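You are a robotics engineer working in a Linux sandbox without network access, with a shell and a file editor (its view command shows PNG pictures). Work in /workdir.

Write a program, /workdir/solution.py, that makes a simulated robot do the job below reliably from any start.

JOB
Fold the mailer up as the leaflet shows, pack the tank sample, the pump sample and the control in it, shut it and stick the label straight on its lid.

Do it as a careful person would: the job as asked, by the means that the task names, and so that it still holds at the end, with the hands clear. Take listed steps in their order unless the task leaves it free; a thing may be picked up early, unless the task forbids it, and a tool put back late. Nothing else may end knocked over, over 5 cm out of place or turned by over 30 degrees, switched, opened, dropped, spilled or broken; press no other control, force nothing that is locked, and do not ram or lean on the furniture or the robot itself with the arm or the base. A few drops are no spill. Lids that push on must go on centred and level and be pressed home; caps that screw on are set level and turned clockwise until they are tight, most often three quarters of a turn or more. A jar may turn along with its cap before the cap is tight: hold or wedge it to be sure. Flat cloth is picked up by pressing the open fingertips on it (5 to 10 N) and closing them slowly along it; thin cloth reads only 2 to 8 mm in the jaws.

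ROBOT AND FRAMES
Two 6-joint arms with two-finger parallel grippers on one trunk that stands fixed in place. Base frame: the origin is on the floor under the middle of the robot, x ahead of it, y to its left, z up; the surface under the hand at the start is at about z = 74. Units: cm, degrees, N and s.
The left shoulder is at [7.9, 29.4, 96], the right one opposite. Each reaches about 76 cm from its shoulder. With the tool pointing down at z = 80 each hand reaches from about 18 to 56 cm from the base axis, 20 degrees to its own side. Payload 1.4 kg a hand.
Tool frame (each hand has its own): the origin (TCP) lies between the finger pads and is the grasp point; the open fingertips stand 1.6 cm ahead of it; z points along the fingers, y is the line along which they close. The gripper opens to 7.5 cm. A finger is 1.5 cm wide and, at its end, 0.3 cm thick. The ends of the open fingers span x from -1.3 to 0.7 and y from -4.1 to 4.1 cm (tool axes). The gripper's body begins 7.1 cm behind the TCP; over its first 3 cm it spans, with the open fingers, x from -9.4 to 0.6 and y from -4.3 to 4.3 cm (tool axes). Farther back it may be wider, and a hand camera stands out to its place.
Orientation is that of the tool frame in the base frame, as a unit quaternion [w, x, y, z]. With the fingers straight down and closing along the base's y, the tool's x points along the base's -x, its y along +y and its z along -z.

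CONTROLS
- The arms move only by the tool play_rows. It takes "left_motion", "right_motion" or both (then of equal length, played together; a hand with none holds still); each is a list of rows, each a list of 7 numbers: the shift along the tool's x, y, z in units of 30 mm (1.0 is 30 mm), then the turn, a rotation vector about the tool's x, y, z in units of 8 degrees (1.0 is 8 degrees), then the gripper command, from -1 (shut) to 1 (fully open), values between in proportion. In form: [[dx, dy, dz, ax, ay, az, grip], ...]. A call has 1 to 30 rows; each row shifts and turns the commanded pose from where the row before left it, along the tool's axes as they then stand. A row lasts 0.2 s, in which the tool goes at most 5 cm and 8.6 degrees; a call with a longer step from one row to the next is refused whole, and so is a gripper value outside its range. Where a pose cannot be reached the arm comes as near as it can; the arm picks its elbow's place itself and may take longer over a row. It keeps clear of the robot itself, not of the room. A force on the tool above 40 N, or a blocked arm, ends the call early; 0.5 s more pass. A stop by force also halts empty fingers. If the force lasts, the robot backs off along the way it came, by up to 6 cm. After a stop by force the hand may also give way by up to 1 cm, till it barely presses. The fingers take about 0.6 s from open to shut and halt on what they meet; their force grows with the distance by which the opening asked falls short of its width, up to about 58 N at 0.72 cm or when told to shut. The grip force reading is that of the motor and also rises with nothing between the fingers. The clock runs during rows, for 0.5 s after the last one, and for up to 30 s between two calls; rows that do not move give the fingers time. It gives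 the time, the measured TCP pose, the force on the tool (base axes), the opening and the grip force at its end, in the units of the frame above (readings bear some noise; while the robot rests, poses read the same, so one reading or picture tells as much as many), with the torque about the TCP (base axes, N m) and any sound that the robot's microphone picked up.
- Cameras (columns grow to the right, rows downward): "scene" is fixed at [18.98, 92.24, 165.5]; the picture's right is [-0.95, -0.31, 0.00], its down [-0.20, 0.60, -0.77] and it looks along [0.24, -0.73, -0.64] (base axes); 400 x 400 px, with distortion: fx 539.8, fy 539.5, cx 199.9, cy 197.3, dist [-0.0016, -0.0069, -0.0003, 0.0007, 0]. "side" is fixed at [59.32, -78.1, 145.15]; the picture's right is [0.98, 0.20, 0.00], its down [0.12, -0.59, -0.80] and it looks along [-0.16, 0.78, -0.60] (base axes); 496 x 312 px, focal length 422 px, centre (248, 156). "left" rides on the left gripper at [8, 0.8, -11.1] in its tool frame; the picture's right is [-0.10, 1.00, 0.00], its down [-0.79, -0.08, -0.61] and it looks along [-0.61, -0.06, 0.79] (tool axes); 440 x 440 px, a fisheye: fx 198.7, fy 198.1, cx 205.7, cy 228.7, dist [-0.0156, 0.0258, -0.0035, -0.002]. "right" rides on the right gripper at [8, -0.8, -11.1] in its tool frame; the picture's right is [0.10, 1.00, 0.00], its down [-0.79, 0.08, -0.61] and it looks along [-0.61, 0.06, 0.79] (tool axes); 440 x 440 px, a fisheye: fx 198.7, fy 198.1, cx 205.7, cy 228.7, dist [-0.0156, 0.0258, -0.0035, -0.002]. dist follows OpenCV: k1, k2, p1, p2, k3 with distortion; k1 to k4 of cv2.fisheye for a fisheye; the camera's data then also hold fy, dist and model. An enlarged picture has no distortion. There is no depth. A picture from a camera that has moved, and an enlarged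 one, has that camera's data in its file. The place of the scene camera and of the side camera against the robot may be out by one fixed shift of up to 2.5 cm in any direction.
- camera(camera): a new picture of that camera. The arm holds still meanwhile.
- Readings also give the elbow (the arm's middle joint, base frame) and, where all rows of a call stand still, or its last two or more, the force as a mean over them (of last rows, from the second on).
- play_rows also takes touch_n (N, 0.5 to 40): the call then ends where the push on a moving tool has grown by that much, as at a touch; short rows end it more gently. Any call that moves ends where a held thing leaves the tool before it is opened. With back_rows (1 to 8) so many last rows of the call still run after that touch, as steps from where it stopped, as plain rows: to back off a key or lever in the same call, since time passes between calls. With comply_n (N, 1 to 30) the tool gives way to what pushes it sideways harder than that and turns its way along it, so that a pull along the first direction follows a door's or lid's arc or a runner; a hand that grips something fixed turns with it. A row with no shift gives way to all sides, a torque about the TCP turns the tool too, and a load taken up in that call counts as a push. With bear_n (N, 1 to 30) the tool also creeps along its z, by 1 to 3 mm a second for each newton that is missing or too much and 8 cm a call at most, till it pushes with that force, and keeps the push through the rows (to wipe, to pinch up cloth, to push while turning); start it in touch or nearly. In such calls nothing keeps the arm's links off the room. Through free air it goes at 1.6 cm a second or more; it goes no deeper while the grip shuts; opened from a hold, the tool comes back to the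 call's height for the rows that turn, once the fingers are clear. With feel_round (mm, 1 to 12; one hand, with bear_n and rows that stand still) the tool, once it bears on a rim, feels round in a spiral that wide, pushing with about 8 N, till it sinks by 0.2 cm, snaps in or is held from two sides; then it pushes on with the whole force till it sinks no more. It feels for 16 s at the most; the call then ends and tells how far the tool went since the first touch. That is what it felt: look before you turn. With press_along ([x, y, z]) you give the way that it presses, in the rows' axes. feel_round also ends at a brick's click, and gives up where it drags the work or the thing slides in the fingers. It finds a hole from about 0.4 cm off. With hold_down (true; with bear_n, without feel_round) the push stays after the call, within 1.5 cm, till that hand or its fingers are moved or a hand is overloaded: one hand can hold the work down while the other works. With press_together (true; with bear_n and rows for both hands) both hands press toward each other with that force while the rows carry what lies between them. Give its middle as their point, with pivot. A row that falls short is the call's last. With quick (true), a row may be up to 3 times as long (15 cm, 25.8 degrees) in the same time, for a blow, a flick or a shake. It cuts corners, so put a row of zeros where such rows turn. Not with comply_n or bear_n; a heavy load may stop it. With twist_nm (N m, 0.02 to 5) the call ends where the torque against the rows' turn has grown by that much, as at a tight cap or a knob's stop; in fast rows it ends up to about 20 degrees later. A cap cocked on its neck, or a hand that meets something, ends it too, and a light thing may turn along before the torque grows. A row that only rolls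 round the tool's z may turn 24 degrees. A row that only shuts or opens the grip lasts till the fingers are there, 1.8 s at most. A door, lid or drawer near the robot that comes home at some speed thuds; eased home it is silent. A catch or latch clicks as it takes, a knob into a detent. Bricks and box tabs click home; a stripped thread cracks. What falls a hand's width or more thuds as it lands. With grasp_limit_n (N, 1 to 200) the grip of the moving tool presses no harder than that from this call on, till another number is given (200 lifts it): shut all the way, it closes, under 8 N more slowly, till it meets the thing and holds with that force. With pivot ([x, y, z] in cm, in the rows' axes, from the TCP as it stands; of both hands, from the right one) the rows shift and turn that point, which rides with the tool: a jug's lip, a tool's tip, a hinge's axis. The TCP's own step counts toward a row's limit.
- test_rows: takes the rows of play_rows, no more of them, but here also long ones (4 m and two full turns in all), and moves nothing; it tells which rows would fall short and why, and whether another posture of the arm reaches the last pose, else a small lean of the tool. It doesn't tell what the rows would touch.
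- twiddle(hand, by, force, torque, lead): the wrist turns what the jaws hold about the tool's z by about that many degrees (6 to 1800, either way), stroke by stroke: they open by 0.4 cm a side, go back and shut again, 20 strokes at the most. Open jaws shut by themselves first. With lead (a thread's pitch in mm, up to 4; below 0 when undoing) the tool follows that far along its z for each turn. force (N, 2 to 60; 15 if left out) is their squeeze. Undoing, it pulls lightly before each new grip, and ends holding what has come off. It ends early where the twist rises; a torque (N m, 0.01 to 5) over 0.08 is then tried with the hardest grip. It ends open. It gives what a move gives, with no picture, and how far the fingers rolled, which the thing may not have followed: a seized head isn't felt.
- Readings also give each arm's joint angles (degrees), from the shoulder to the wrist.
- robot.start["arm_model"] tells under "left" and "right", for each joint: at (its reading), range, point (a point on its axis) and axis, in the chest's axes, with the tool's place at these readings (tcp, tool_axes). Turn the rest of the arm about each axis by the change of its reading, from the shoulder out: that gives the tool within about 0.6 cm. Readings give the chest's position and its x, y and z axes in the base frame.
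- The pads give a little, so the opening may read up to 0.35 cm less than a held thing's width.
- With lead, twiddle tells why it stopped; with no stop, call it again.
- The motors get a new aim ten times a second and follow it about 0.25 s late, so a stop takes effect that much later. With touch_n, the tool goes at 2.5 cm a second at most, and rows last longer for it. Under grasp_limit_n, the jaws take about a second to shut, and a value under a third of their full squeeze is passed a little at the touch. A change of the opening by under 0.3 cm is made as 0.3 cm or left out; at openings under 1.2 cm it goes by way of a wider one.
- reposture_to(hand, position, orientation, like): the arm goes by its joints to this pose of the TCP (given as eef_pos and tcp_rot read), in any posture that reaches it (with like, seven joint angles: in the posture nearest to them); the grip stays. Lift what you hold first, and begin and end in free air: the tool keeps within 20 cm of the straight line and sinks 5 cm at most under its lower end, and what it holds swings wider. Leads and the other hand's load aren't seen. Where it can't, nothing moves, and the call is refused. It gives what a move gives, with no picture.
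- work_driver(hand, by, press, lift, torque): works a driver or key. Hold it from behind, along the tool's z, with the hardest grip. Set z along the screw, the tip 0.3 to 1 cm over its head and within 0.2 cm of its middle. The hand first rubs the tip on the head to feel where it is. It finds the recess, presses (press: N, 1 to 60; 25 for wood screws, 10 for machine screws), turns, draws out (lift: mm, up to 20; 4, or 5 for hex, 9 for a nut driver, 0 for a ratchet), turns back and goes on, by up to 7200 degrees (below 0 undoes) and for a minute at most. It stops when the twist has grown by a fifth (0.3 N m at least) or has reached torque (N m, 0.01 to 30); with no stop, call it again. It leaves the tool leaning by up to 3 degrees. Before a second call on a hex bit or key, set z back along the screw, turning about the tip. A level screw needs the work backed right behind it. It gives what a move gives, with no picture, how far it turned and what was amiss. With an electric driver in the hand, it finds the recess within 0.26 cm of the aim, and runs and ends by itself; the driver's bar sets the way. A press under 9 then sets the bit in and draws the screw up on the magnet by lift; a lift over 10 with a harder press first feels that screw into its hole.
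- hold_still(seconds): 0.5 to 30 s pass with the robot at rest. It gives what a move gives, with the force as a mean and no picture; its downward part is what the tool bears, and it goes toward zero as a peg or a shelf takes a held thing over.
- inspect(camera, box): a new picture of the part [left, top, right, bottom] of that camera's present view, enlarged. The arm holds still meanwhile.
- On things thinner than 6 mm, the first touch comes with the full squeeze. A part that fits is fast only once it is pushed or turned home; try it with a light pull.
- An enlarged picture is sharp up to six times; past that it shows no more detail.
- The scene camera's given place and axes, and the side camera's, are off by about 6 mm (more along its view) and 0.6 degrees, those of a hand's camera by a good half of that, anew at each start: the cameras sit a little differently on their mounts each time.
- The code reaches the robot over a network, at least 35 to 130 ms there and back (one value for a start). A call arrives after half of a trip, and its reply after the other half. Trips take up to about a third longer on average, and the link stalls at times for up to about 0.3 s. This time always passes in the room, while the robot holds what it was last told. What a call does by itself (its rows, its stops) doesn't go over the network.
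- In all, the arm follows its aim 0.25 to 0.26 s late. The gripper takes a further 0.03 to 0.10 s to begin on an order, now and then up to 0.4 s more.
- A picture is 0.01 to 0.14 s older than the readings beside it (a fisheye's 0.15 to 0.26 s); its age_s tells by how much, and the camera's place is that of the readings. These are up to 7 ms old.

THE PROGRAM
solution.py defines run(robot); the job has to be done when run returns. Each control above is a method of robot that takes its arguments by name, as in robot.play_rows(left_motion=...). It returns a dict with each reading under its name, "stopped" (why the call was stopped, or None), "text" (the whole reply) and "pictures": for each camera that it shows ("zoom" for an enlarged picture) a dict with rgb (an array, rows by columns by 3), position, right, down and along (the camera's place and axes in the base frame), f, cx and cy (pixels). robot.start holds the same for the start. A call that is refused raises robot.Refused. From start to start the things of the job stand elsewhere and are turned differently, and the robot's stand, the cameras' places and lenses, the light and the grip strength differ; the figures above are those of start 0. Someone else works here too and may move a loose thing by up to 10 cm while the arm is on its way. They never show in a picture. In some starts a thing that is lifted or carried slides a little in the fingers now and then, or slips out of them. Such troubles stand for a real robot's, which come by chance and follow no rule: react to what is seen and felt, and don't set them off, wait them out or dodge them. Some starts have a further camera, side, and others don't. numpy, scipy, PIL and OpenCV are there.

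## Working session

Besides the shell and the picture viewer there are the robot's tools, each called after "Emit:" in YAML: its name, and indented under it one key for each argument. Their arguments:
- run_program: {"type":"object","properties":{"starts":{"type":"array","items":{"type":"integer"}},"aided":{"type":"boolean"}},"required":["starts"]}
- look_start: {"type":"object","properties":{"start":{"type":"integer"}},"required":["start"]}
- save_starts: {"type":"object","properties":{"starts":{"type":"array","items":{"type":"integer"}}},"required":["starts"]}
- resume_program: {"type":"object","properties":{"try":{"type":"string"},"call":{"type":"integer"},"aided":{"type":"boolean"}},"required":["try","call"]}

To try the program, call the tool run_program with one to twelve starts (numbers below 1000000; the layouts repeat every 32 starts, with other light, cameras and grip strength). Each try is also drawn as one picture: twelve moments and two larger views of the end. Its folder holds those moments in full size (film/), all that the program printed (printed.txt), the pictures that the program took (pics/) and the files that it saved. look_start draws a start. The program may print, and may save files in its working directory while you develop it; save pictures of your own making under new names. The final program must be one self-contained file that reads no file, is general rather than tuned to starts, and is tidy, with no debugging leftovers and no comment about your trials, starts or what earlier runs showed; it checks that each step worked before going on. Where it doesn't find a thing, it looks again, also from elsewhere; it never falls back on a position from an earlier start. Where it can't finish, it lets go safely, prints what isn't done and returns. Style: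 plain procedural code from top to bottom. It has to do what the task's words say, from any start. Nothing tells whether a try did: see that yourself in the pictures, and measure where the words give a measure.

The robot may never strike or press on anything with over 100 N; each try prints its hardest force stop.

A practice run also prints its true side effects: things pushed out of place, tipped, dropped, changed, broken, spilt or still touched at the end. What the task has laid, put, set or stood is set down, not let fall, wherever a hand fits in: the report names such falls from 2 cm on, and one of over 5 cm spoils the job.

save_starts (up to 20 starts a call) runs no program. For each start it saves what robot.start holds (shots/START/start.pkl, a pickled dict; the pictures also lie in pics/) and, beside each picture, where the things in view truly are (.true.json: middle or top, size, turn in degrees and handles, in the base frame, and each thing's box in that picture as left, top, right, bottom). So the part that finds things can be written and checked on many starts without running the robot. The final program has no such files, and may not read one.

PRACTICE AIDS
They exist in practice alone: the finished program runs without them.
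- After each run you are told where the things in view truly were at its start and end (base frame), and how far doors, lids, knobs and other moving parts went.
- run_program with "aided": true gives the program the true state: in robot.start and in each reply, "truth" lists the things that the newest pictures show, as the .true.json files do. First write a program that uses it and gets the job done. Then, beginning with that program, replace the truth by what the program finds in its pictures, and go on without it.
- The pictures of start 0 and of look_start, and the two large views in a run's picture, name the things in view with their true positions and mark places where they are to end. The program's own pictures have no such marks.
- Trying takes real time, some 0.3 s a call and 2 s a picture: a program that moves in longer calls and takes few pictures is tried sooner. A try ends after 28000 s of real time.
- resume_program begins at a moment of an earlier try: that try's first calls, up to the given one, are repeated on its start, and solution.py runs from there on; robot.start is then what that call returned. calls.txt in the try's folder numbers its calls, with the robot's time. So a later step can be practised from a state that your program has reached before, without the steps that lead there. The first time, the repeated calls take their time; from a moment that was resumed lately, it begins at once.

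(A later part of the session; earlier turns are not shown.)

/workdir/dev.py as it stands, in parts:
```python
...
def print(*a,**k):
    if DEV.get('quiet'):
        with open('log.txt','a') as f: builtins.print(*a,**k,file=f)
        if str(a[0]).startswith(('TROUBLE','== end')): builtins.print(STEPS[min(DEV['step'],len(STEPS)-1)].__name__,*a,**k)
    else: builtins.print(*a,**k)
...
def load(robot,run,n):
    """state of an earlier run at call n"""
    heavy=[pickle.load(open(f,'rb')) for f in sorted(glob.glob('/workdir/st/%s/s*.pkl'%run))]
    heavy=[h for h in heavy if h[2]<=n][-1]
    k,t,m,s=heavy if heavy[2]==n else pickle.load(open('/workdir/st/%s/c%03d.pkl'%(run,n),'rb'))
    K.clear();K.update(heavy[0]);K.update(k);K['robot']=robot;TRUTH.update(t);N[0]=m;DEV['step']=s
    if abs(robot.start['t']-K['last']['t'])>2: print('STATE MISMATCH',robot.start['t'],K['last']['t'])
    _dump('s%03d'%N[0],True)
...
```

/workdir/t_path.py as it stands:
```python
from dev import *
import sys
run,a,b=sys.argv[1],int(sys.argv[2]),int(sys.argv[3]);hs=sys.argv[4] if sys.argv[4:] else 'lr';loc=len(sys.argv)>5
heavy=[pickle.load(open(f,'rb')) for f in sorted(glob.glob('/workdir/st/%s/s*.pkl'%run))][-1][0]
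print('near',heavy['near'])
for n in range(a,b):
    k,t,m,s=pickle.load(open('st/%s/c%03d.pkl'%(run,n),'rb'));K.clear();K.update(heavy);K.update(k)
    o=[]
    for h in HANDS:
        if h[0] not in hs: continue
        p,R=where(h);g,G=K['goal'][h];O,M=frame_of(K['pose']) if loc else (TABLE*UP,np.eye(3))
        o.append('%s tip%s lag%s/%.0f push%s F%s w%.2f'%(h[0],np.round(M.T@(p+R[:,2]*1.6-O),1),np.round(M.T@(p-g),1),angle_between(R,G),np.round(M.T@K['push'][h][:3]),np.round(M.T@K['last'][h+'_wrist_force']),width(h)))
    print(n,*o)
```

View /workdir/v/a.png

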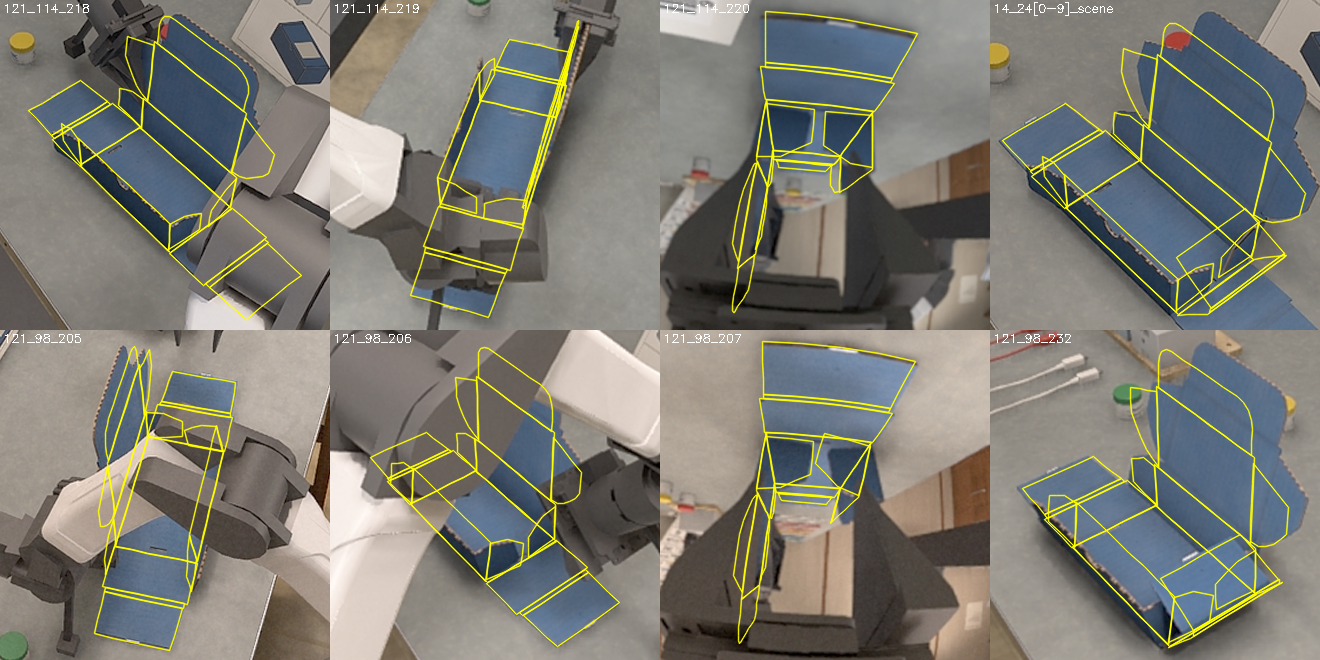

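```bash
cd /workdir; grep -h probe runs/121_*/log.txt | cut -c1-150; awk '/^== 1/,/== 4/' runs/121_start117/log.txt | cut -c1-150 | tail -62; awk '/^== 3/,/== 4/' runs/121_start127/log.txt | cut -c1-150
```

```text
   probe base [0.09 -0.03 -0.1] tilt 32 (32) ear [-0.09 -0.2 -0.37] 0 fr 48.6 (49)
   probe base [0.09 0.17 -0.93] tilt 28 (27) ear [-0.53 0.21 -1.69] 0 fr 55.9 (59)
   probe base [0.24 -0.17 -0.32] tilt 30 (30) ear [0.32 -0.25 -0.75] 0 fr 51.4 (53)
   probe base [-0.32 0.05 -0.87] tilt 27 (27) ear [-0.78 0.12 -1.96] 0 fr 56.6 (63)
   probe base [0.21 -0.14 -0.85] tilt 27 (27) ear [-0.14 0 -1.9] 0 fr 56.4 (62)
   probe base [0.17 0.08 -0.39] tilt 30 (30) ear [-0.1 -0.03 -0.71] 0 fr 51.0 (52)
   probe base [-0.12 0.05 -0.72] tilt 28 (27) ear [-0.84 0.04 -1.86] 0 fr 55.0 (61)
   probe base [1.29 -0.55 -2.73] tilt 16 (27) ear [1.97 0.03 -7.05] 0 fr 55.9 (61)
   probe base [-0.24 0.16 -0.69] tilt 28 (27) ear [-0.89 0.16 -1.68] 0 fr 55.1 (61)
   probe base [0.11 0.05 -0.33] tilt 31 (31) ear [-0.13 -0.19 -0.61] 0 fr 49.8 (50)
   probe base [0.2 -0.09 -0.38] tilt 30 (30) ear [0.22 -0.09 -0.92] 0 fr 51.3 (52)
   probe base [-0.06 0.13 -0.47] tilt 30 (30) ear [-0.34 0.03 -0.72] 0 fr 52.1 (52)
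   probe base [0.02 -0.06 -0.44] tilt 30 (30) ear [-0.4 -0.14 -0.85] 0 fr 51.5 (52)
   probe base [0.11 -0.21 -0.38] tilt 30 (30) ear [0.04 -0.27 -0.89] 0 fr 52.4 (53)
   probe base [0.09 -0.16 -0.16] tilt 31 (32) ear [-0.08 -0.28 -0.4] 0 fr 49.6 (49)
== 1 find_things call 35 t=58 wall=113
   #41 label [40.34 -23.76 -75.41] err [0.23 0.16 -0.02]
   #41 tank sample [46.6 39.07] err [-0.11 -0.01]
   #41 pump sample [63.12 25.96] err [-0.19 -0.01]
   #41 control [36.53 34.77] err [-0.08 -0]
   w[43.5 8 -70] p[39 8 -60] r[42 14 -80] l[40.5 0 -95] l[40.5 0 -90] f[42 14 -80]
== 2 lift_front_wall call 41 t=64 wall=202
   #44 [48.2 7.9 140] err [-0.1 0 -0.1]   fr=0(-0)
   #46 pump sample [63.48 26.26] err [0.17 0.29]
   #56 control [36.42 34.88] err [-0.19 0.11]
   #71 [48.2 7.9 140] err [0 0 0]  
   #84 [43 8.7 114] err [0.1 0 -0.4]   fr=0(1)
   #91 [43 8.7 114] err [0 0 -0.4]  
   #99 [42.5 7.6 156] err [0 0 -0.4]   ~fr=0(1)
   #106 [42.5 7.6 156] err [0 0 -0.4]  
   #119 [44.9 13.6 125] err [0 0 -0.5]   fr=0(-0)
   #126 [44.9 13.6 125] err [0 0.1 -0.5]  
   #134 [45.6 15.1 167] err [0 0 -0.8]   ~fr=0(-0)
   #141 [45.6 15.1 167] err [0 -0.1 -0.7]  
   #149 [41.9 16.4 -161] err [0 0 -0.2]   fr=0(-0)
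   #156 [41.9 16.4 -161] err [0 -0.1 -0.2]  
   #164 [37.7 14.5 -132] err [0 -0.1 -0.1]   fr=0(-0)
   #171 [37.7 14.5 -132] err [0 -0.1 -0.2]  
   #179 [37 9.7 -92] err [0.1 0 -0.3]   ~fr=0(-0)
   #186 [37 9.7 -92] err [0.1 0 -0.4]  
   #194 [38.5 11.3 -77] err [0 0.1 0]   ~fr=0(0)
   #201 [38.5 11.3 -77] err [0 0 0]  
   #209 [38.8 10.3 -71] err [0.1 0 -0.3]   ~fr=0(0)
   #220 [38.7 10.2 -71] err [0 0 -0.3]   fr=4(4)
   #230 [38.5 10.2 -71] err [0 0 -0.4]   fr=5(5)
   #240 [38.6 10.3 -71] err [0 0 -0.7]   fr=9(8)
   #250 [38.7 10.4 -71] err [0 -0.1 -0.8]   fr=18(17)
   #260 [38.9 10.4 -71] err [0 0 -0.9]   fr=22(22)
   #270 [38.7 10.4 -72] err [0 0 -0.8]   fr=59(60)
== 3 raise_back_wall call 270 t=437 wall=940
   #272 tank sample [46.65 39.2] err [-0.06 0.13]
   ! 276 left hand out of reach, approached as far as the arm can: row 19 (row 19: the arm is stretched; short by 1.0 cm and 0.0 degrees)
   ! 278 left hand out of reach, approached as far as the arm can: row 1 (row 1: the arm is stretched; short by 0.7 cm and 0.0 degrees)
   ! 280 left hand out of reach, approached as far as the arm can: row 1 (row 1: the arm is stretched; short by 0.4 cm and 0.0 degrees)
   ! 283 left hand out of reach, approached as far as the arm can: row 1 (row 1: the arm is stretched; short by 1.3 cm and 1.0 degrees)
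   ! 285 left hand out of reach, approached as far as the arm can: row 1 (row 1: the arm is stretched; short by 1.5 cm and 0.0 degrees)
   #291 [38.7 10.4 -72] err [0 0 -0.9]   ~fr=59(61) ~bk=-0(-1)
   probe base [-0.12 0.05 -0.72] tilt 28 (27) ear [-0.84 0.04 -1.86] 0 fr 55.0 (61)
TROUBLE 301 raise_back_wall the left hand missed the back wall
   #314 [41.4 7 -38] err [0 0 -1]   ~fr=59(61) ~bk=0(-0)
   probe base [1.29 -0.55 -2.73] tilt 16 (27) ear [1.97 0.03 -7.05] 0 fr 55.9 (61)
TROUBLE 324 raise_back_wall the left hand missed the back wall
   #337 [42.6 8.3 -45] err [0 0 -0.9]   ~fr=59(61) ~bk=-0(-1)
   probe base [-0.24 0.16 -0.69] tilt 28 (27) ear [-0.89 0.16 -1.68] 0 fr 55.1 (61)
TROUBLE 347 raise_back_wall the left hand missed the back wall
   #357 [41.2 7.2 -39] err [0.1 -0.1 -0.6]  
    fail
== 3 raise_back_wall call 136 t=200 wall=436
   #141 [43.2 5.5 -70] err [0 0.1 -0.1]   fr=52(52) ~bk=-0(-0)
   probe base [-0.06 0.13 -0.47] tilt 30 (30) ear [-0.34 0.03 -0.72] 0 fr 52.1 (52)
TROUBLE 152 raise_back_wall the left hand missed the back wall
   #165 [38.2 0.5 -53] err [0 0.2 0.7]   ~fr=52(52) ~bk=0(0)
   probe base [0.02 -0.06 -0.44] tilt 30 (30) ear [-0.4 -0.14 -0.85] 0 fr 51.5 (52)
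   #183 [40.1 -0.2 -85] err [-0.1 0.3 0.1]   ~fr=52(52) bk=87 lid=0(-1)
== 4 stand_front_wall call 183 t=292 wall=644
```

```bash
cd /workdir; python3 t_path.py 121_127 146 154 lr | cut -c1-200; python3 t_path.py 121_127 170 176 l | cut -c1-200; python3 t_path.py 121_117 296 302 lr | cut -c1-200;  python3 t_path.py 121_117 342 348 l | cut -c1-200; ls runs/121_start127/pics | grep -E '^1[45]' | tr '\n' ' '; sed -n '146,153p' runs/121_start127/calls.txt | cut -c1-200
```

```text
near 35.25
146 l tip[26.2 39.9 22.6] lag[0.2 -0.1 0.2]/0 push[0 0 0] F[0 0 0] w7.50 r tip[36.3 -7.7 11.1] lag[-0.1 0 -0.5]/1 push[0 0 0] F[0 0 0] w0.22
147 l tip[26.2 39.9 22.6] lag[0.2 -0.1 0.2]/0 push[0 0 0] F[0 0 0] w7.50 r tip[36.3 -7.8 11.4] lag[-0.1 -0.1 -0.1]/1 push[0 0 0] F[1 1 -2] w0.22
148 l tip[39.4 20.2 14] lag[0 0.1 0.2]/1 push[0 0 0] F[-3 -3 1] w6.01 r tip[36.3 -7.8 11.5] lag[0 -0.1 -0.1]/1 push[0 0 0] F[0 0 -1] w0.22
149 l tip[39.4 20.2 14] lag[0 0.1 0.2]/1 push[0 0 0] F[-3 -3 1] w6.01 r tip[36.3 -7.8 11.5] lag[0 -0.1 -0.1]/1 push[0 0 0] F[0 0 -1] w0.22
150 l tip[39.4 20.2 14] lag[0 0.1 0.2]/1 push[0 0 0] F[-3 -3 1] w6.01 r tip[36.3 -7.8 11.5] lag[0 -0.1 -0.1]/1 push[0 0 0] F[0 0 -1] w0.22
151 l tip[40.8 12.2 11.8] lag[0.1 0.1 0.5]/1 push[0 0 0] F[1 2 1] w6.01 r tip[36.4 -7.8 11.5] lag[0 -0.1 -0.1]/1 push[0 0 0] F[0 1 -1] w0.22
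152 l tip[40.8 12.2 11.7] lag[0 0 0.3]/1 push[0 0 0] F[-1 0 1] w3.32 r tip[36.4 -7.8 11.5] lag[0 -0.1 -0.1]/1 push[0 0 0] F[0 -1 -1] w0.22
153 l tip[40.8 12.2 11.7] lag[0 0 0.3]/1 push[0 0 0] F[0 -1 0] w3.32 r tip[36.4 -7.8 11.5] lag[0 -0.1 -0.1]/1 push[0 0 0] F[0 0 0] w0.22
near 35.25
170 l tip[26.1 40 22.2] lag[0.1 0 -0.2]/0 push[0 0 0] F[0 0 0] w7.50
171 l tip[39.5 20.2 14] lag[0.1 0 0.2]/1 push[0 0 0] F[-4 -4 1] w6.01
172 l tip[39.5 20.2 14] lag[0.1 0 0.2]/1 push[0 0 0] F[-4 -4 1] w6.01
173 l tip[39.5 20.2 14] lag[0.1 0 0.2]/1 push[0 0 0] F[-4 -4 1] w6.01
174 l tip[41 12.1 11.9] lag[0.1 0 0.5]/1 push[0 0 0] F[-1 2 2] w6.01
175 l tip[40.9 12.1 11.7] lag[0 0 0.3]/1 push[0 0 0] F[-1 1 0] w0.24
near 24.25
296 l tip[26.1 39.9 22.3] lag[0.1 -0.1 -0.1]/0 push[0 0 0] F[1 1 0] w7.50 r tip[40.8 -0.7 10.2] lag[0 0.1 0]/1 push[0 0 0] F[0 -1 0] w0.21
297 l tip[37.9 26.7 15.1] lag[0.1 0 0.1]/1 push[0 0 0] F[0 -1 2] w6.01 r tip[40.8 -0.7 10.2] lag[0 0.1 0]/1 push[0 0 0] F[0 1 0] w0.21
298 l tip[37.9 26.7 15.1] lag[0.1 0 0.1]/1 push[0 0 0] F[0 -1 2] w6.01 r tip[40.8 -0.7 10.2] lag[0 0.1 0]/1 push[0 0 0] F[0 1 0] w0.21
299 l tip[37.9 26.7 15.1] lag[0.1 0 0.1]/1 push[0 0 0] F[0 -1 2] w6.01 r tip[40.8 -0.7 10.2] lag[0 0.1 0]/1 push[0 0 0] F[0 1 0] w0.21
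300 l tip[41 19.3 12.3] lag[0.1 0 0.2]/0 push[0 0 0] F[1 3 1] w6.01 r tip[40.8 -0.7 10.2] lag[0 0.1 0]/1 push[0 0 0] F[0 0 0] w0.21
301 l tip[40.9 19.3 12.1] lag[0 0 0]/0 push[0 0 0] F[0 0 0] w3.34 r tip[40.8 -0.7 10.2] lag[0 0 0]/1 push[0 0 0] F[0 1 1] w0.21
near 24.25
342 l tip[25.9 39.9 22.5] lag[-0.1 -0.1 0.1]/1 push[0 0 0] F[1 1 1] w7.47
343 l tip[37.6 26.6 15.3] lag[-0.2 0 0.3]/0 push[0 0 0] F[0 0 2] w5.97
344 l tip[37.6 26.6 15.3] lag[-0.2 0 0.3]/0 push[0 0 0] F[0 0 2] w5.97
345 l tip[37.6 26.6 15.3] lag[-0.2 0 0.3]/0 push[0 0 0] F[0 0 2] w5.97
346 l tip[41 19.4 12.6] lag[0 0.1 0.5]/1 push[0 0 0] F[0 2 1] w5.97
347 l tip[41 19.4 12.3] lag[0 0.1 0.2]/1 push[0 0 0] F[0 3 0] w3.31
148_zoom.json 148_zoom.png 149_zoom.json 149_zoom.png 150_left.json 150_left.png 151_right.json 151_right.png 159_zoom.json 159_zoom.png 146 221.9 s play_rows
147 222.7 s play_rows
148 227.8 s play_rows
149 227.8 s inspect
150 227.9 s inspect
151 229.5 s play_rows
152 231.1 s play_rows
153 231.8 s play_rows
```

```bash
cd /workdir; python3 - <<'E'
import pickle
for run,ns in (('121_127',(151,152,153,154,175)),('121_117',(300,301,302,303,324,347))):
    for n in ns:
        k=pickle.load(open('st/%s/c%03d.pkl'%(run,n),'rb'))[0];l=k['last']
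        print(run,n,l['t'],l['left_width'],l['left_gripper_force'],k['opening'],[x for x in l['text'].split('\n') if not x.startswith(('left_','right_','chest','t:'))])
E
cat runs/121_start127/calls.txt | sed -n '150,156p'; ls runs/121_start127 runs/121_start127/film
```

```text
121_127 151 229.5 6.01 0.0 {'left': 6, 'right': 0} ["left joints allow a turn about the tool's z of: [180.0, -60.0]"]
121_127 152 231.1 3.32 52.7 {'left': 0, 'right': 0} ["left joints allow a turn about the tool's z of: [180.0, -60.0]"]
121_127 153 231.8 3.32 52.7 {'left': 0, 'right': 0} ["left joints allow a turn about the tool's z of: [180.0, -60.0]"]
121_127 154 233.2 4.52 0.1 {'left': np.float64(4.52), 'right': 0} ["left joints allow a turn about the tool's z of: [180.0, -60.0]"]
121_127 175 274.2 0.24 52.9 {'left': 0, 'right': 0} ["left joints allow a turn about the tool's z of: [180.0, -60.0]"]
121_117 300 491.5 6.01 0.0 {'left': 6, 'right': 0} ["left joints allow a turn about the tool's z of: [170.0, -70.0]"]
121_117 301 493.3 3.34 55.4 {'left': 0, 'right': 0} ["left joints allow a turn about the tool's z of: [170.0, -70.0]"]
121_117 302 494.1 3.34 54.7 {'left': 0, 'right': 0} ["left joints allow a turn about the tool's z of: [170.0, -70.0]"]
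121_117 303 495.5 4.54 0.2 {'left': np.float64(4.54), 'right': 0} ["left joints allow a turn about the tool's z of: [170.0, -70.0]"]
121_117 324 535.1 0.0 42.3 {'left': 0, 'right': 0} ["left joints allow a turn about the tool's z of: [170.0, -70.0]"]
121_117 347 576.8 3.31 54.6 {'left': 0, 'right': 0} ["left joints allow a turn about the tool's z of: [170.0, -70.0]"]
150 227.9 s inspect
151 229.5 s play_rows
152 231.1 s play_rows
153 231.8 s play_rows
154 233.2 s play_rows
155 234.2 s play_rows
156 239.1 s play_rows
runs/121_start127:
calls.txt
film
film.png
log.txt
pics
printed.txt
solution.py

runs/121_start127/film:
00_0s.png
01_36s.png
02_59s.png
03_93s.png
04_142s.png
05_200s.png
06_258s.png
07_357s.png
08_499s.png
09_648s.png
10_721s.png
11_842s.png
```

```bash
cd /workdir; ls runs/121_start127/pics | grep -E '^1[4-7].*png' | tr '\n' ' '; ls runs/121_start117/pics | grep -E '^(29|30).*png' | tr '\n' ' '; python3 - <<'E'
import cv2,numpy as np
fs=['121_start127/pics/148_zoom','121_start127/pics/149_zoom','121_start127/pics/150_left']
import glob
fs+= [f[5:-4] for f in sorted(glob.glob('runs/121_start117/pics/29[6-9]*png')+glob.glob('runs/121_start117/pics/30[0-1]*png'))][:3]
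ims=[cv2.resize(cv2.imread('runs/%s.png'%f),(440,440)) for f in fs]
ims=[np.uint8(255*(i/255.)**0.7) for i in ims]
while len(ims)<6: ims.append(ims[0]*0)
cv2.imwrite('v/a.png',np.vstack([np.hstack(ims[:3]),np.hstack(ims[3:])]));print(fs)
E
```

```text
148_zoom.png 149_zoom.png 150_left.png 151_right.png 159_zoom.png 160_zoom.png 161_left.png 162_right.png 164_zoom.png 165_zoom.png 166_left.png 167_right.png 177_zoom.png 178_zoom.png 290_zoom.png 291_zoom.png 292_left.png 293_right.png 301_zoom.png 302_zoom.png 303_left.png 304_right.png 306_left.png ['121_start127/pics/148_zoom', '121_start127/pics/149_zoom', '121_start127/pics/150_left', '121_start117/pics/301_zoom']
```

View /workdir/v/a.png

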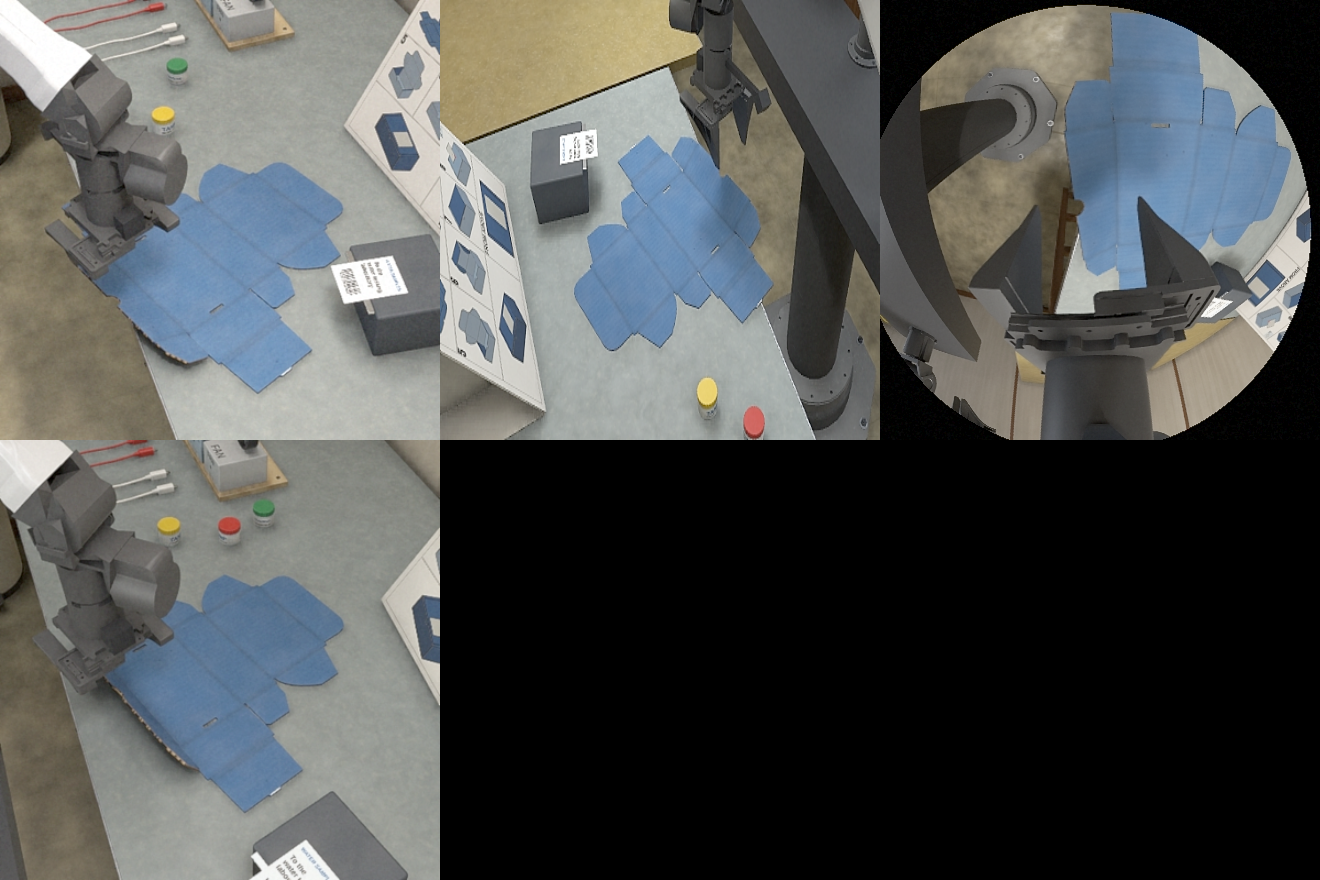

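```bash
cd /workdir; awk '/^== 1/,/== 3/' runs/121_start110/log.txt | grep -v '^   #[0-9]* \[[^]]*\] err \[[^]]*\]  $' | cut -c1-110 | awk '{printf "%s | ", $0} NR%2==0{print ""}' | sed 's/   */ /g' | cut -c1-240; for r in 96 98 103 106 109 114 115 118 119 127; do echo -n "$r: "; awk '/^== 2/,/== 3/' runs/121_start$r/log.txt | grep -oE ' ~?fr=[0-9]+|TROUBLE' | tr -d '\n' ; echo; done; cat src/i_plan.py
```

```text
== 1 find_things call 35 t=60 wall=115 | #41 label [37.32 -27.57 -76.81] err [0.36 0.06 0.03] | 
 #41 tank sample [64.03 19.81] err [-0.33 0.03] | #41 pump sample [48.11 33.03] err [-0.15 -0.14] | 
 #41 control [35.01 22.67] err [-0.05 -0] | w[40.5 2 -80] p[36 4 -60] r[40.5 8 -90] l[40.5 -2 -95] l[40.5 0 -90] f[40.5 8 -90] | 
== 2 lift_front_wall call 41 t=67 wall=173 | #44 [51.2 4.2 103] err [-0.1 0 0] ~fr=0(-0) | 
 #46 tank sample [64.43 19.72] err [0.06 -0.05] | #56 pump sample [48.13 33.19] err [-0.13 0.02] | 
 ! 59 stopped in row 5 (left hand): the held thing left the tool; the commanded pose is now the measured one | TROUBLE 61 lift_front_wall the left hand was stopped (stopped in row 5 (left hand): the held thing left the to | 
 #73 [51.2 4.2 103] err [0 0 0] ~fr=0(-0) | #75 control [34.96 22.59] err [-0.1 -0.08] | 
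 #97 [48.2 7.7 142] err [0 0 -0.3] ~fr=0(-0) | #112 [44.2 7.2 111] err [0.1 -0.1 -0.2] fr=-0(-0) | 
 #127 [35.6 9.6 94] err [0.2 -0.1 0] fr=0(-0) | #147 [33.3 10.6 92] err [0.1 -0.1 -0.4] fr=0(0) | 
 #162 [33.2 11 87] err [0.1 -0.1 0.5] fr=0(0) | #177 [33.4 11.4 86] err [0.2 -0.1 -0.3] fr=0(0) | 
 #192 [34 11.9 82] err [0.1 -0.1 0.5] fr=0(0) | #207 [32 12.5 74] err [0.2 -0.1 0.2] fr=0(0) | 
 #222 [33.9 12.2 74] err [0.1 -0.1 -0.4] fr=0(0) | #242 [34.7 11.9 59] err [0.1 -0.1 0.4] fr=0(0) | 
 #258 [35.4 9.2 47] err [-0.2 -0.2 -0.1] q96/68 fr=-0(0) | #273 [35.7 8 41] err [0.1 -0.1 -0.1] fr=0(0) | 
 #288 [36.7 9.1 34] err [0.1 -0.1 -0.3] ~fr=0(0) | #304 [35.5 7.2 29] err [0.1 -0.1 -0.2] fr=0(0) | 
 #319 [34.6 8.4 25] err [0.1 -0.1 0.4] fr=0(-0) | #334 [35.1 6.7 21] err [0.1 -0.1 0.3] fr=0(-0) | 
 #349 [34.7 7.7 17] err [0.1 -0.1 0.3] fr=0(-0) | #364 [34.8 7.5 9] err [0.1 -0.1 0] fr=0(-0) | 
 #379 [34.4 4.7 5] err [0.2 -0.1 0.4] fr=0(-0) | #399 [34.4 -1 -6] err [0.1 0 -0.2] fr=0(-1) | 
 #414 [33.4 -2 -13] err [0.2 0 0.1] fr=0(-1) | TROUBLE 425 lift_front_wall the front wall does not come up | 
 #437 [33.3 -0.9 -22] err [0.1 0 -0.5] ~fr=0(-1) | #451 [33.6 -0.1 -28] err [0.2 -0.1 -0.1] fr=0(-1) | 
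 #466 [35.8 1.9 -42] err [0.1 0 -0.4] ~fr=0(-1) | #477 [35.7 1.7 -42] err [0.1 0 -0.4] fr=3(2) | 
 #491 [36.9 2.7 -49] err [0.1 -0.1 -0.4] ~fr=3(3) | ! 495 stopped in row 3 (left hand): the force on the tool passed its limit at 40 N (the readings are from a | 
TROUBLE 497 pry_front_wall the left hand was stopped (stopped in row 3 (left hand): the force on the tool pass | #505 [36.9 2.7 -49] err [0.1 0 -0.4] ~fr=3(1) | 
 #515 [37 2.8 -50] err [0 -0.1 0.5] fr=4(3) | #525 [37.2 2.9 -50] err [0.1 0 0.1] fr=4(3) | 
 #535 [37.1 2.9 -50] err [0.1 -0.1 0] fr=6(5) | #545 [37 2.9 -50] err [0.1 -0.1 -0.2] fr=6(5) | 
 #555 [37 2.9 -50] err [0.1 -0.1 -0.4] fr=6(5) | #565 [37.1 3.1 -51] err [0.1 0 0.1] fr=9(8) | 
 ! 568 stopped in row 3 (left hand): the force on the tool passed its limit at 40 N (the readings are from a | TROUBLE 570 pry_front_wall the left hand was stopped (stopped in row 3 (left hand): the force on the tool pass | 
 #578 [37.1 3.1 -51] err [0.1 0 0.1] ~fr=9(7) | #588 [37.3 3.4 -51] err [0.1 -0.1 -0.1] fr=9(8) | 
 #598 [37.2 3.4 -51] err [0 -0.1 -0.4] fr=10(8) | ! 601 stopped in row 3 (left hand): the force on the tool passed its limit at 40 N (the readings are from a | 
TROUBLE 603 pry_front_wall the left hand was stopped (stopped in row 3 (left hand): the force on the tool pass | #611 [37.2 3.4 -51] err [0 0 -0.4] ~fr=10(8) | 
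 #621 [37.4 3.7 -52] err [0.1 -0.1 0.2] fr=13(12) | #631 [37.5 3.8 -52] err [0.1 -0.1 0.1] fr=22(21) | 
 #641 [37.7 4 -52] err [0 0 -0.1] fr=44(44) | #651 [37.7 4.1 -52] err [0.1 0 -0.2] fr=62(61) | 
== 3 raise_back_wall call 651 t=1057 wall=2033 | == 10 fold_right_wing call 942 t=1491 wall=3210 | 
 #946 [40.8 -0.3 -91] err [0.1 0 0] bk=89(90) lid=-2(-2) | == 11 shut_lid call 967 t=1532 wall=3301 | 
 #971 [41.1 -0.5 -90] err [0.1 0 0] ~bk=90(90) lid=-1(-2) Rwing=89 | #995 [40.8 -1.2 -92] err [0.1 0 0.3] tuck=29(36) Lwing=172 | 
 #999 [40.8 -1.4 -92] err [0.1 0.1 -0.1] lid=26(29) tuck=29(31) | #1013 [40.9 -1.5 -92] err [0.1 0 -0.1] lid=29(32) tuck=110 Lwing=103 | 
 #1038 [40.9 -1.6 -91] err [0.2 0.1 -0.1] lid=92(99) tuck=88(90) Lwing=103(90) | == 12 stick_label call 1038 t=1624 wall=3556 | 
 #1043 label [37.33 -27.62 -76.64] err [0.36 0 0.2] | #1051 [40.9 -1.6 -91] err [0.1 0.1 0.5] lid=92(99) | 
The label is 0.3 cm from its place and turned by 0 degrees. | == end call 1094 t=1706 wall=3716 | 
96:  ~fr=0 ~fr=0 fr=5 fr=16 fr=25 fr=53
98:  ~fr=0 ~fr=0 ~fr=0 fr=6 fr=16 fr=24 fr=49
103:  ~fr=0 ~fr=0 fr=5TROUBLE ~fr=4 fr=6 fr=13 fr=20 fr=25 fr=48
106:  ~fr=0 ~fr=0 fr=6 fr=9 fr=18 fr=25 fr=59
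109:  ~fr=0 ~fr=0 fr=5 fr=6TROUBLE ~fr=14 fr=19 fr=24 fr=28 fr=31 fr=53
114:  ~fr=0 ~fr=0 fr=5 fr=16 fr=24TROUBLE fr=28 fr=60
115:  fr=0 ~fr=0 fr=4 fr=8 fr=18 fr=25 fr=51
118:  ~fr=0 ~fr=0 ~fr=0 fr=5 fr=6 fr=17 fr=24 fr=48
119:  fr=0 ~fr=0 fr=5 fr=14 fr=21 fr=26 fr=51
127:  fr=0 ~fr=0 ~fr=0 fr=5 fr=6 fr=16 fr=23 fr=28 fr=52


# ---------------------------------------------------------------- where to work

FOLDING = ('walls', 'front', 'right', 'left')


def work(stops, card):
    """What a stage needs: the stops of the hands, and as balls the mailer, it with the hands, and the open hands."""
    return dict(stops=stops, card=card, balls=np.vstack([card] + [hand_balls(*stop) for _, stop in stops]),
                bulk=np.vstack([hand_balls(p, R, OPEN) for _, (p, R, _) in stops]))


def stage_needs():
    """The work of prying with either hand and of each later stage, laid out with the mailer at the origin."""
    kept = K['pose'], K['folds']
    K['pose'], K['folds'] = np.zeros(3), {}
    prying = {hand: work([(hand, pry_stops(hand, 0)[0]), (hand, pry_stops(hand, 25)[-1]), ('right', wall_grip(58, frame_of((0, 2, 0)))),
                          ('right', wall_grip(68))], np.vstack([mailer_balls(), mailer_balls(frame_of((0, 3, 0)))])) for hand in ('right', 'left')}
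    moments = [tipping(K['pose'], *moment) for moment in ((*TIPPED[:2], 1, *TIPPED[3:]), (*TIPPED, 6), (*TIPPED, 18), NEARLY, DOWN)]
    needs = {'walls': work([('right', moments[0][2]['right']), ('left', backed(moments[1][2]['left'], 8.5, 6)), ('left', back_grip(130))]
                           + [pair for _, _, stops in moments[1:] for pair in stops.items()],
                           np.vstack([mailer_balls(base, folds) for base, folds, _ in moments]))}
    K['folds'] = {'front': 87, 'back': 88}
    holding = [('left', backed(back_grip(88), by, 3)) for by in (0, 4)]
    needs['front'] = work([('right', stop) for stop in (backed(front_wall_stop(40), 5), front_wall_stop(158))] + holding, mailer_balls())
    for hand in ('right', 'left'):
        stops = [back_ear_stop(hand, fold) for fold in (-25, 30, 148)] + [front_ear_stop(hand, fold, 7) for fold in (-35, 0, 30, 65, 100)]
        stops += [backed(stops[0], 3), backed(stops[3], 3)] + [ear_grip(0, 3.5), ear_grip(50, 0)] * (hand == 'right')
        stops += [side_stop(hand, *moment) for moment in (OUTSIDE, LEVEL, (0, 90, 90, 4, 0, 45, 5.4), (0, 90, 180, 4, 3.8))]
        holding = (holding + [('left', back_grip(88, lifted(hand, 1))), ('left', backed(back_grip(88), 8, 3))]
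                   if hand == 'right' else [('right', side_grip('right', base)) for base in (None, lifted(hand, 1))])
        needs[hand] = work([(hand, stop) for stop in stops] + holding, mailer_balls())
        K['folds'].update({hand + ' ' + part: 90 for part in ('outer', 'top', 'inner', 'front ear', 'back ear')})
    needs['lid'] = work([(hand, stop) for hand in HANDS for stop in lid_grips(hand, 4.5)[::3]]
                        + [('right', stop) for stop in (wing_stop('right', -25), wing_stop('right', 155), tuck_grip('right', 60, 0),
                                                        ridge_stop('right', 30, 0), ridge_stop('right', 70, 130))]
                        + [('left', stop) for stop in (backed(wing_pinch('left', -25), 4), wing_pinch('left', 174, 30), *behind_stops('left')[::3])],
                        mailer_balls())
    K['pose'], K['folds'] = kept
    return prying, needs


def merit_of(work_, site, enough=-np.inf):
    """How well (up to 10) some work is within reach and clear of feeder and trunk, with the mailer at a site."""
    merit = min(10, 5 * gap(moved(work_['balls'], site), [feeder_block()]) + 2, 4 * gap(moved(work_['bulk'], site), [TRUNK]) + 4)
    origin, axes = frame_of(site)
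    for hand, (p, R, _) in work_['stops']:
        if merit > enough:
            merit = min(merit, slack(hand, origin + axes @ (p - TABLE * UP), axes @ R))
    return merit


def way_clear(card, start, goal):
    """How far the mailer stays from the feeder on the straight way between two poses."""
    poses = np.linspace(start, start + (*(goal - start)[:2], wrap(goal[2] - start[2])), 5)
    return gap(np.vstack([moved(card, pose) for pose in poses]), [feeder_block()])


def best_site(works, liked, neighbour=None):
    """The site of most merit for any of some works: near a liked one, well on the table and with a free way to a neighbouring pose."""
    card, sites, best = works[0]['card'], [], (-np.inf, None)
    for site in np.mgrid[max(33, K['near'] + 6):47:1.5, -8:21:2.0, -110:-59:5.0].reshape(3, -1).T:
        cost = max(0, moved(card, site)[:, 0].max() - K['far']) + (0 if neighbour is None else 4 * max(0, 1.5 - way_clear(card, site, neighbour)))
        cost += 0.7 * max(0, 37.5 - site[0])
        sites += [(np.linalg.norm((site - liked) * (0.4, 0.25, 0.08)) + cost, site, work_) for work_ in works]
    for cost, site, work_ in sorted(sites, key=lambda option: option[0] - merit_of(option[2], option[1], np.inf)):
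        best = max(best, (merit_of(work_, site, best[0] + cost) - cost, site), key=lambda option: option[0])
    return best[1]


def plan_sites():
    """Choose where each stage is done, and note the room that it takes."""
    prying, needs = stage_needs()
    sites = {'walls': best_site([needs['walls']], (40.5, 0, -90))}
    sites['pry'] = best_site(list(prying.values()), beside(sites['walls'], 0, -4, 5), beside(sites['walls'], 0, *TIPPED[:2]))
    for stage, before, liked in (('right', 'walls', (40.5, 0, -90)), ('left', 'right', (40.5, -2, -90)), ('lid', 'left', (40.5, 0, -90))):
        sites[stage] = best_site([needs[stage]], liked, sites[before])
    sites['front'] = best_site([needs['front']], sites['right'], sites['walls'])
    rooms = {'pry': moved(prying['right']['balls'], sites['pry'])}
    for stage, before in zip(needs, ['pry', *needs]):
        rooms[stage] = np.vstack([moved(needs[stage]['balls'], sites[stage]), moved(needs[stage]['card'], (sites[stage] + sites[before]) / 2)])
    K.update(sites=sites, rooms=rooms, prying=prying)


def best_prying(pose):
    """The merit of prying the front wall up at a pose, and the hand to do it."""
    return max((merit_of(work_, pose), hand) for hand, work_ in K['prying'].items())


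def lies_well(strokes):
    """Whether the blank's front wall can be pried up where it lies. Less will do after each stroke that was to mend that."""
    off, begun = K['pose'] - K['sites']['pry'], K['folds'].get('front', 0) > 3
    near = np.linalg.norm(vec(*off[:2], wrap(off[2])) / (3.5, 6, 20)) < (2.2 if begun else 1) and K['pose'][0] > K['near'] + 5 - begun
    return near and best_prying(K['pose'])[0] > min(best_prying(K['sites']['pry'])[0] - 3, 6) - 4 * begun - strokes


def make_room(*rooms):
    clear_jars(np.vstack(rooms), np.vstack([K['rooms'][stage] for stage in FOLDING]))


def route(goal):
    """Poses by which the mailer gets to a goal, clear of the feeder and well on the table, and the room that this takes."""
    start, card = K['pose'], mailer_balls(frame_of(np.zeros(3)))
    jars, short, best = [jar_block(spot) for spot in K['jars'].values()], wrap(goal[2] - K['pose'][2]), (np.inf,)
    for turning in (short, short - 360 * np.sign(short)) if abs(short) > 130 else (short,):
        t = np.linspace(0, 1, 5 + int(abs(turning) / 12))[1:, None]
        for bow in np.mgrid[-12:13:4.0, -12:21:4.0].reshape(2, -1).T:
            poses = start + t * np.r_[goal[:2] - start[:2], turning] + np.sin(np.pi * t) * np.r_[bow, 0]
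            balls = np.vstack([moved(card, pose) for pose in poses])
            cost = (4 * max(0, 2 - gap(balls, [feeder_block(), TRUNK])) + max(0, balls[:, 0].max() - K['far']) + 0.08 * np.linalg.norm(bow)
                    + 2 * max(0, K['near'] + 5 - (poses[:, 0] - 5 * np.maximum(0, sin(poses[:, 2]))).min()) + 0.5 * max(0, balls[:, 1].max() - 34) + 0.01 * abs(turning)
                    + 0.7 * sum(gap(balls, [jar]) < 0.8 for jar in jars))
            best = min(best, (cost, poses, balls), key=lambda option: option[0])
    return best[1:]


# Points of the blank to drag it by, well inside because the fingertips creep over the card.
DRAG_POINTS = [(x, 0) for x in (-11.5, -5.5, 5.5, 11.5)] + [(x, y) for x in (-3.5, 3.5) for y in (-2.5, 8, 13, 16.5)]


def drag_stop(hand, pose, point):
    """The stop at which the shut fingertips stand on a point of the blank, pointing away from the shoulder."""
    origin, axes = frame_of(pose)
    tip = origin + axes @ vec(*point, CARD + 0.2)
    out = (tip - K['arm'][hand]['point'][0]) * (1, 1, 0)
    return tip_at(tip, tool(unit(out) * np.interp(np.linalg.norm(out), (25, 60), (0.1, 0.75)) - UP, -out))


def drag_postures(hand, poses, point):
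    """The arm as balls while it follows a point of the blank along poses, as far as it can."""
    arms = []
    for pose in poses:
        stop = drag_stop(hand, pose, point)
        if (stop[0] + 1.6 * stop[1][:, 2])[0] < K['near'] + 2 or slack(hand, *stop[:2]) < 8:
            break
        if gap(hand_balls(*stop), standing_things()) < 1 or gap(hand_balls(*stop[:2], OPEN), [TRUNK]) < 1:
            break
        arms.append(arm_balls(hand, posture(hand, *stop[:2])[0], SHUT))
    return arms


def drag_blank(poses):
    """Press a fingertip of each hand on the blank and drag it along poses, as far as they can follow."""
    poses, best = [K['pose'], *poses[:7]], (0, 0, None)
    arms = {hand: {point: drag_postures(hand, poses, point) for point in DRAG_POINTS} for hand in HANDS}
    for left, right in ((left, right) for left in DRAG_POINTS for right in DRAG_POINTS):
        span, gaps = np.linalg.norm(np.subtract(left, right)), [gap_between(*pair) for pair in zip(arms['left'][left], arms['right'][right])]
        count = next((k for k, room in enumerate(gaps) if room < 3), len(gaps))
        if span > 14 and count > 1:
            best = max(best, (count + 0.02 * min(gaps[:count] + [10]) - 0.01 * abs(span - 23), count, (left, right)))
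    need(best[1], 'the blank lies out of reach')
    stops = {hand: [drag_stop(hand, pose, point) for pose in poses[:best[1]]] for hand, point in zip(HANDS, best[2])}
    park('right')
    for hand in HANDS:
        travel(hand, (stops[hand][0][0] + 4 * UP, *stops[hand][0][1:]))
    refit()
    if np.linalg.norm((K['pose'] - poses[0]) / (1, 1, 4)) < 1:
        play({hand: stops[hand][:1] for hand in HANDS}, speed=0.8)
        play({hand: stops[hand][:1] for hand in HANDS}, push={hand: -7 * UP for hand in HANDS})
        steps = {hand: np.diff([p for p, _, _ in stops[hand]], axis=0) for hand in HANDS}
        drags = {hand: [step / (np.linalg.norm(step) + 0.4 / len(steps[hand])) for step in steps[hand]] for hand in HANDS}
        K['pose'] = np.r_[poses[best[1] - 1][:2], wrap(poses[best[1] - 1][2])]
        play({hand: stops[hand][1:] for hand in HANDS}, speed=2.5, rest=2,
             push={hand: [6.5 * drag - 7 * UP for drag in drags[hand]] for hand in HANDS})
        play({hand: [(stops[hand][-1][0] + height * UP, *stops[hand][-1][1:]) for height in (0.5, 10)] for hand in HANDS},
             push={hand: 0 for hand in HANDS}, rest=1)
```

```bash
cd /workdir; python3 t_path.py 121_110 153 162 lr | cut -c1-200; python3 t_path.py 121_110 279 288 lr | cut -c1-200;  python3 t_path.py 121_110 90 96 lr | cut -c1-200;python3 t_path.py 121_117 141 147 lr | cut -c1-200; python3 t_path.py 121_110 56 62 l | cut -c1-200; python3 showv.py 4 330 121_110_16[0-2]_scene 121_110_16[0-2]_left 121_110_28[5-8]_scene 121_110_28[5-8]_left
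```

```text
near 24.0
153 l tip[31.9 22.1 4.5] lag[-0.1 0 0]/0 push[0 0 0] F[0 0 0] w0.00 r tip[32.9 -1 4.7] lag[0.2 -0.2 0.2]/0 push[0 0 0] F[-1 -1 3] w0.00
154 l tip[31.9 22.1 4.5] lag[-0.1 0 0]/0 push[0 0 0] F[0 0 0] w0.00 r tip[32.9 -1 4.7] lag[0.2 -0.2 0.2]/0 push[0 0 0] F[-1 -1 3] w0.00
155 l tip[32 22 0.7] lag[0 -0.1 0.2]/0 push[0 0 0] F[1 0 2] w0.00 r tip[32.9 -0.8 0.7] lag[0.2 0 0.2]/0 push[0 0 0] F[1 1 0] w0.00
156 l tip[31.4 22.2 0.3] lag[-0.6 0.1 -0.2]/1 push[0 0 -7] F[1 0 3] w0.00 r tip[32.8 -1 0.5] lag[0.1 -0.2 0]/0 push[0 0 -7] F[-1 -1 8] w0.00
157 l tip[51.7 7.7 0.3] lag[-0.4 -1 -0.2]/2 push[4 -5 -7] F[-3 2 4] w0.00 r tip[30.9 0.5 0.5] lag[-0.5 1.5 0]/4 push[-2 6 -7] F[0 -2 4] w0.00
158 l tip[51.9 8.7 10.1] lag[-0.3 -0.1 -0.4]/1 push[0 0 0] F[0 -1 -1] w0.00 r tip[31.2 -1.2 10.1] lag[-0.2 -0.1 -0.4]/1 push[0 0 0] F[0 1 -1] w0.00
159 l tip[51.9 8.7 10.1] lag[-0.3 -0.1 -0.4]/1 push[0 0 0] F[0 -1 -1] w0.00 r tip[31.2 -1.2 10.1] lag[-0.2 -0.1 -0.4]/1 push[0 0 0] F[0 1 -1] w0.00
160 l tip[51.9 8.7 10.1] lag[-0.3 -0.1 -0.4]/1 push[0 0 0] F[0 -1 -1] w0.00 r tip[31.2 -1.2 10.1] lag[-0.2 -0.1 -0.4]/1 push[0 0 0] F[0 1 -1] w0.00
161 l tip[51.9 8.7 10.1] lag[-0.3 -0.1 -0.4]/1 push[0 0 0] F[0 -1 -1] w0.00 r tip[31.2 -1.2 10.1] lag[-0.2 -0.1 -0.4]/1 push[0 0 0] F[0 1 -1] w0.00
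near 24.0
279 l tip[28.7 20 4.4] lag[-0.2 -0.2 -0.1]/0 push[0 0 0] F[1 -1 0] w0.00 r tip[30.7 4.3 4.5] lag[0.1 -0.2 0]/0 push[0 0 0] F[-4 -5 2] w0.00
280 l tip[28.7 20 4.4] lag[-0.2 -0.2 -0.1]/0 push[0 0 0] F[1 -1 0] w0.00 r tip[30.7 4.3 4.5] lag[0.1 -0.2 0]/0 push[0 0 0] F[-4 -5 2] w0.00
281 l tip[28.9 19.9 0.7] lag[0 -0.2 0.2]/0 push[0 0 0] F[0 0 2] w0.00 r tip[30.9 4.5 0.8] lag[0.3 0.1 0.3]/0 push[0 0 0] F[1 0 1] w0.00
282 l tip[28.5 20.1 0.3] lag[-0.4 0 -0.2]/1 push[0 0 -7] F[2 -1 4] w0.00 r tip[30.8 4.3 0.4] lag[0.2 -0.2 -0.1]/1 push[0 0 -7] F[-2 -2 8] w0.00
283 l tip[44.1 15.8 0.6] lag[1.3 -1.1 0]/4 push[5 -4 -7] F[-2 2 1] w0.00 r tip[30.9 8.7 0.6] lag[0.6 1.3 0.1]/3 push[3 5 -7] F[-2 0 1] w0.00
284 l tip[42.5 16.9 10.3] lag[-0.3 -0.1 -0.2]/0 push[0 0 0] F[-1 0 0] w0.00 r tip[30.2 7.4 10.1] lag[0 0 -0.4]/1 push[0 0 0] F[-1 1 -1] w0.00
285 l tip[42.5 16.9 10.3] lag[-0.3 -0.1 -0.2]/0 push[0 0 0] F[-1 0 0] w0.00 r tip[30.2 7.4 10.1] lag[0 0 -0.4]/1 push[0 0 0] F[-1 1 -1] w0.00
286 l tip[42.5 16.9 10.3] lag[-0.3 -0.1 -0.2]/0 push[0 0 0] F[-1 0 0] w0.00 r tip[30.2 7.4 10.1] lag[0 0 -0.4]/1 push[0 0 0] F[-1 1 -1] w0.00
287 l tip[42.5 16.9 10.3] lag[-0.3 -0.1 -0.2]/0 push[0 0 0] F[-1 0 0] w0.00 r tip[30.2 7.4 10.1] lag[0 0 -0.4]/1 push[0 0 0] F[-1 1 -1] w0.00
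near 24.0
90 l tip[47.7 15.6 0.8] lag[0.2 0 0.3]/0 push[0 0 0] F[-3 0 2] w0.00 r tip[35 -2.7 0.7] lag[0.1 0.1 0.2]/0 push[0 0 0] F[0 0 0] w0.00
91 l tip[47.3 15.7 0.3] lag[-0.2 0.2 -0.2]/1 push[0 0 -7] F[-5 1 8] w0.00 r tip[34.8 -2.9 0.5] lag[0 -0.1 0]/0 push[0 0 -7] F[2 0 6] w0.00
92 l tip[33.6 11.4 0.3] lag[-0.1 -1.5 -0.2]/3 push[-4 -5 -7] F[3 0 5] w0.00 r tip[47.9 -5.5 0.7] lag[1.4 0 0.1]/3 push[6 2 -7] F[2 2 0] w0.00
93 l tip[33.5 13.1 10.3] lag[-0.3 0.1 -0.1]/0 push[0 0 0] F[-2 0 -2] w0.00 r tip[46.5 -5.9 10.1] lag[0.1 -0.4 -0.4]/1 push[0 0 0] F[0 1 -2] w0.00
94 l tip[33.5 13.1 10.3] lag[-0.3 0.1 -0.1]/0 push[0 0 0] F[-2 0 -2] w0.00 r tip[46.5 -5.9 10.1] lag[0.1 -0.4 -0.4]/1 push[0 0 0] F[0 1 -2] w0.00
95 l tip[33.5 13.1 10.3] lag[-0.3 0.1 -0.1]/0 push[0 0 0] F[-2 0 -2] w0.00 r tip[46.5 -5.9 10.1] lag[0.1 -0.4 -0.4]/1 push[0 0 0] F[0 1 -2] w0.00
near 24.25
141 l tip[55.9 12.2 4.8] lag[-0.4 -0.1 0.3]/0 push[0 0 0] F[-3 1 0] w0.00 r tip[37.5 -0.3 4.7] lag[-0.3 0 0.2]/0 push[0 0 0] F[-5 -4 1] w0.00
142 l tip[56.2 12.1 0.9] lag[0 -0.2 0.4]/0 push[0 0 0] F[-5 2 3] w0.00 r tip[37.7 -0.1 0.8] lag[-0.1 0.2 0.3]/0 push[0 0 0] F[0 0 1] w0.00
143 l tip[55.9 12.1 0.5] lag[-0.3 -0.3 0]/1 push[0 0 -7] F[1 -1 8] w0.00 r tip[37.6 -0.3 0.5] lag[-0.3 0 0]/1 push[0 0 -7] F[-2 0 7] w0.00
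144 l tip[51.1 20.3 0.3] lag[1.3 -0.1 -0.2]/3 push[-6 3 -7] F[4 0 8] w0.00 r tip[53.2 -1.6 0.6] lag[0.8 0.2 0.1]/2 push[6 3 -7] F[-3 -1 3] w0.00
145 l tip[49.5 20.4 10.1] lag[-0.2 0 -0.4]/0 push[0 0 0] F[0 0 -2] w0.00 r tip[52.1 -1.8 10] lag[-0.3 -0.1 -0.5]/1 push[0 0 0] F[1 0 -1] w0.00
146 l tip[49.5 20.4 10.1] lag[-0.2 0 -0.4]/0 push[0 0 0] F[0 0 -2] w0.00 r tip[52.1 -1.8 10] lag[-0.3 -0.1 -0.5]/1 push[0 0 0] F[1 0 -1] w0.00
near 24.0
56 l tip[45.6 33 7.4] lag[0.1 0.1 -0.2]/0 push[0 0 0] F[3 0 0] w7.49
57 l tip[48.7 33.2 1.7] lag[-0.2 0 0.2]/0 push[0 0 0] F[-3 0 1] w5.60
58 l tip[49 33.2 1.8] lag[0.1 0 0.3]/0 push[0 0 0] F[1 0 0] w3.55
59 l tip[48.9 33.2 6] lag[0 0 0]/0 push[0 0 0] F[0 0 -1] w2.37
60 l tip[48.9 33.2 6] lag[0 0 0]/0 push[0 0 0] F[0 0 -2] w0.74
61 l tip[48.9 33.2 6] lag[0 0 0]/0 push[0 0 0] F[0 0 0] w0.00Traceback (most recent call last):
  File "/workdir/showv.py", line 6, in <module>
    d=pickle.load(open(f if '/' in f else glob.glob('views/%s*.pkl'%f)[0],'rb'));v=d['view'];K.update(pose=d['pose'],folds=d['folds'])
                                          ~~~~~~~~~~~~~~~~~~~~~~~~~~~~^^^
IndexError: list index out of range
```

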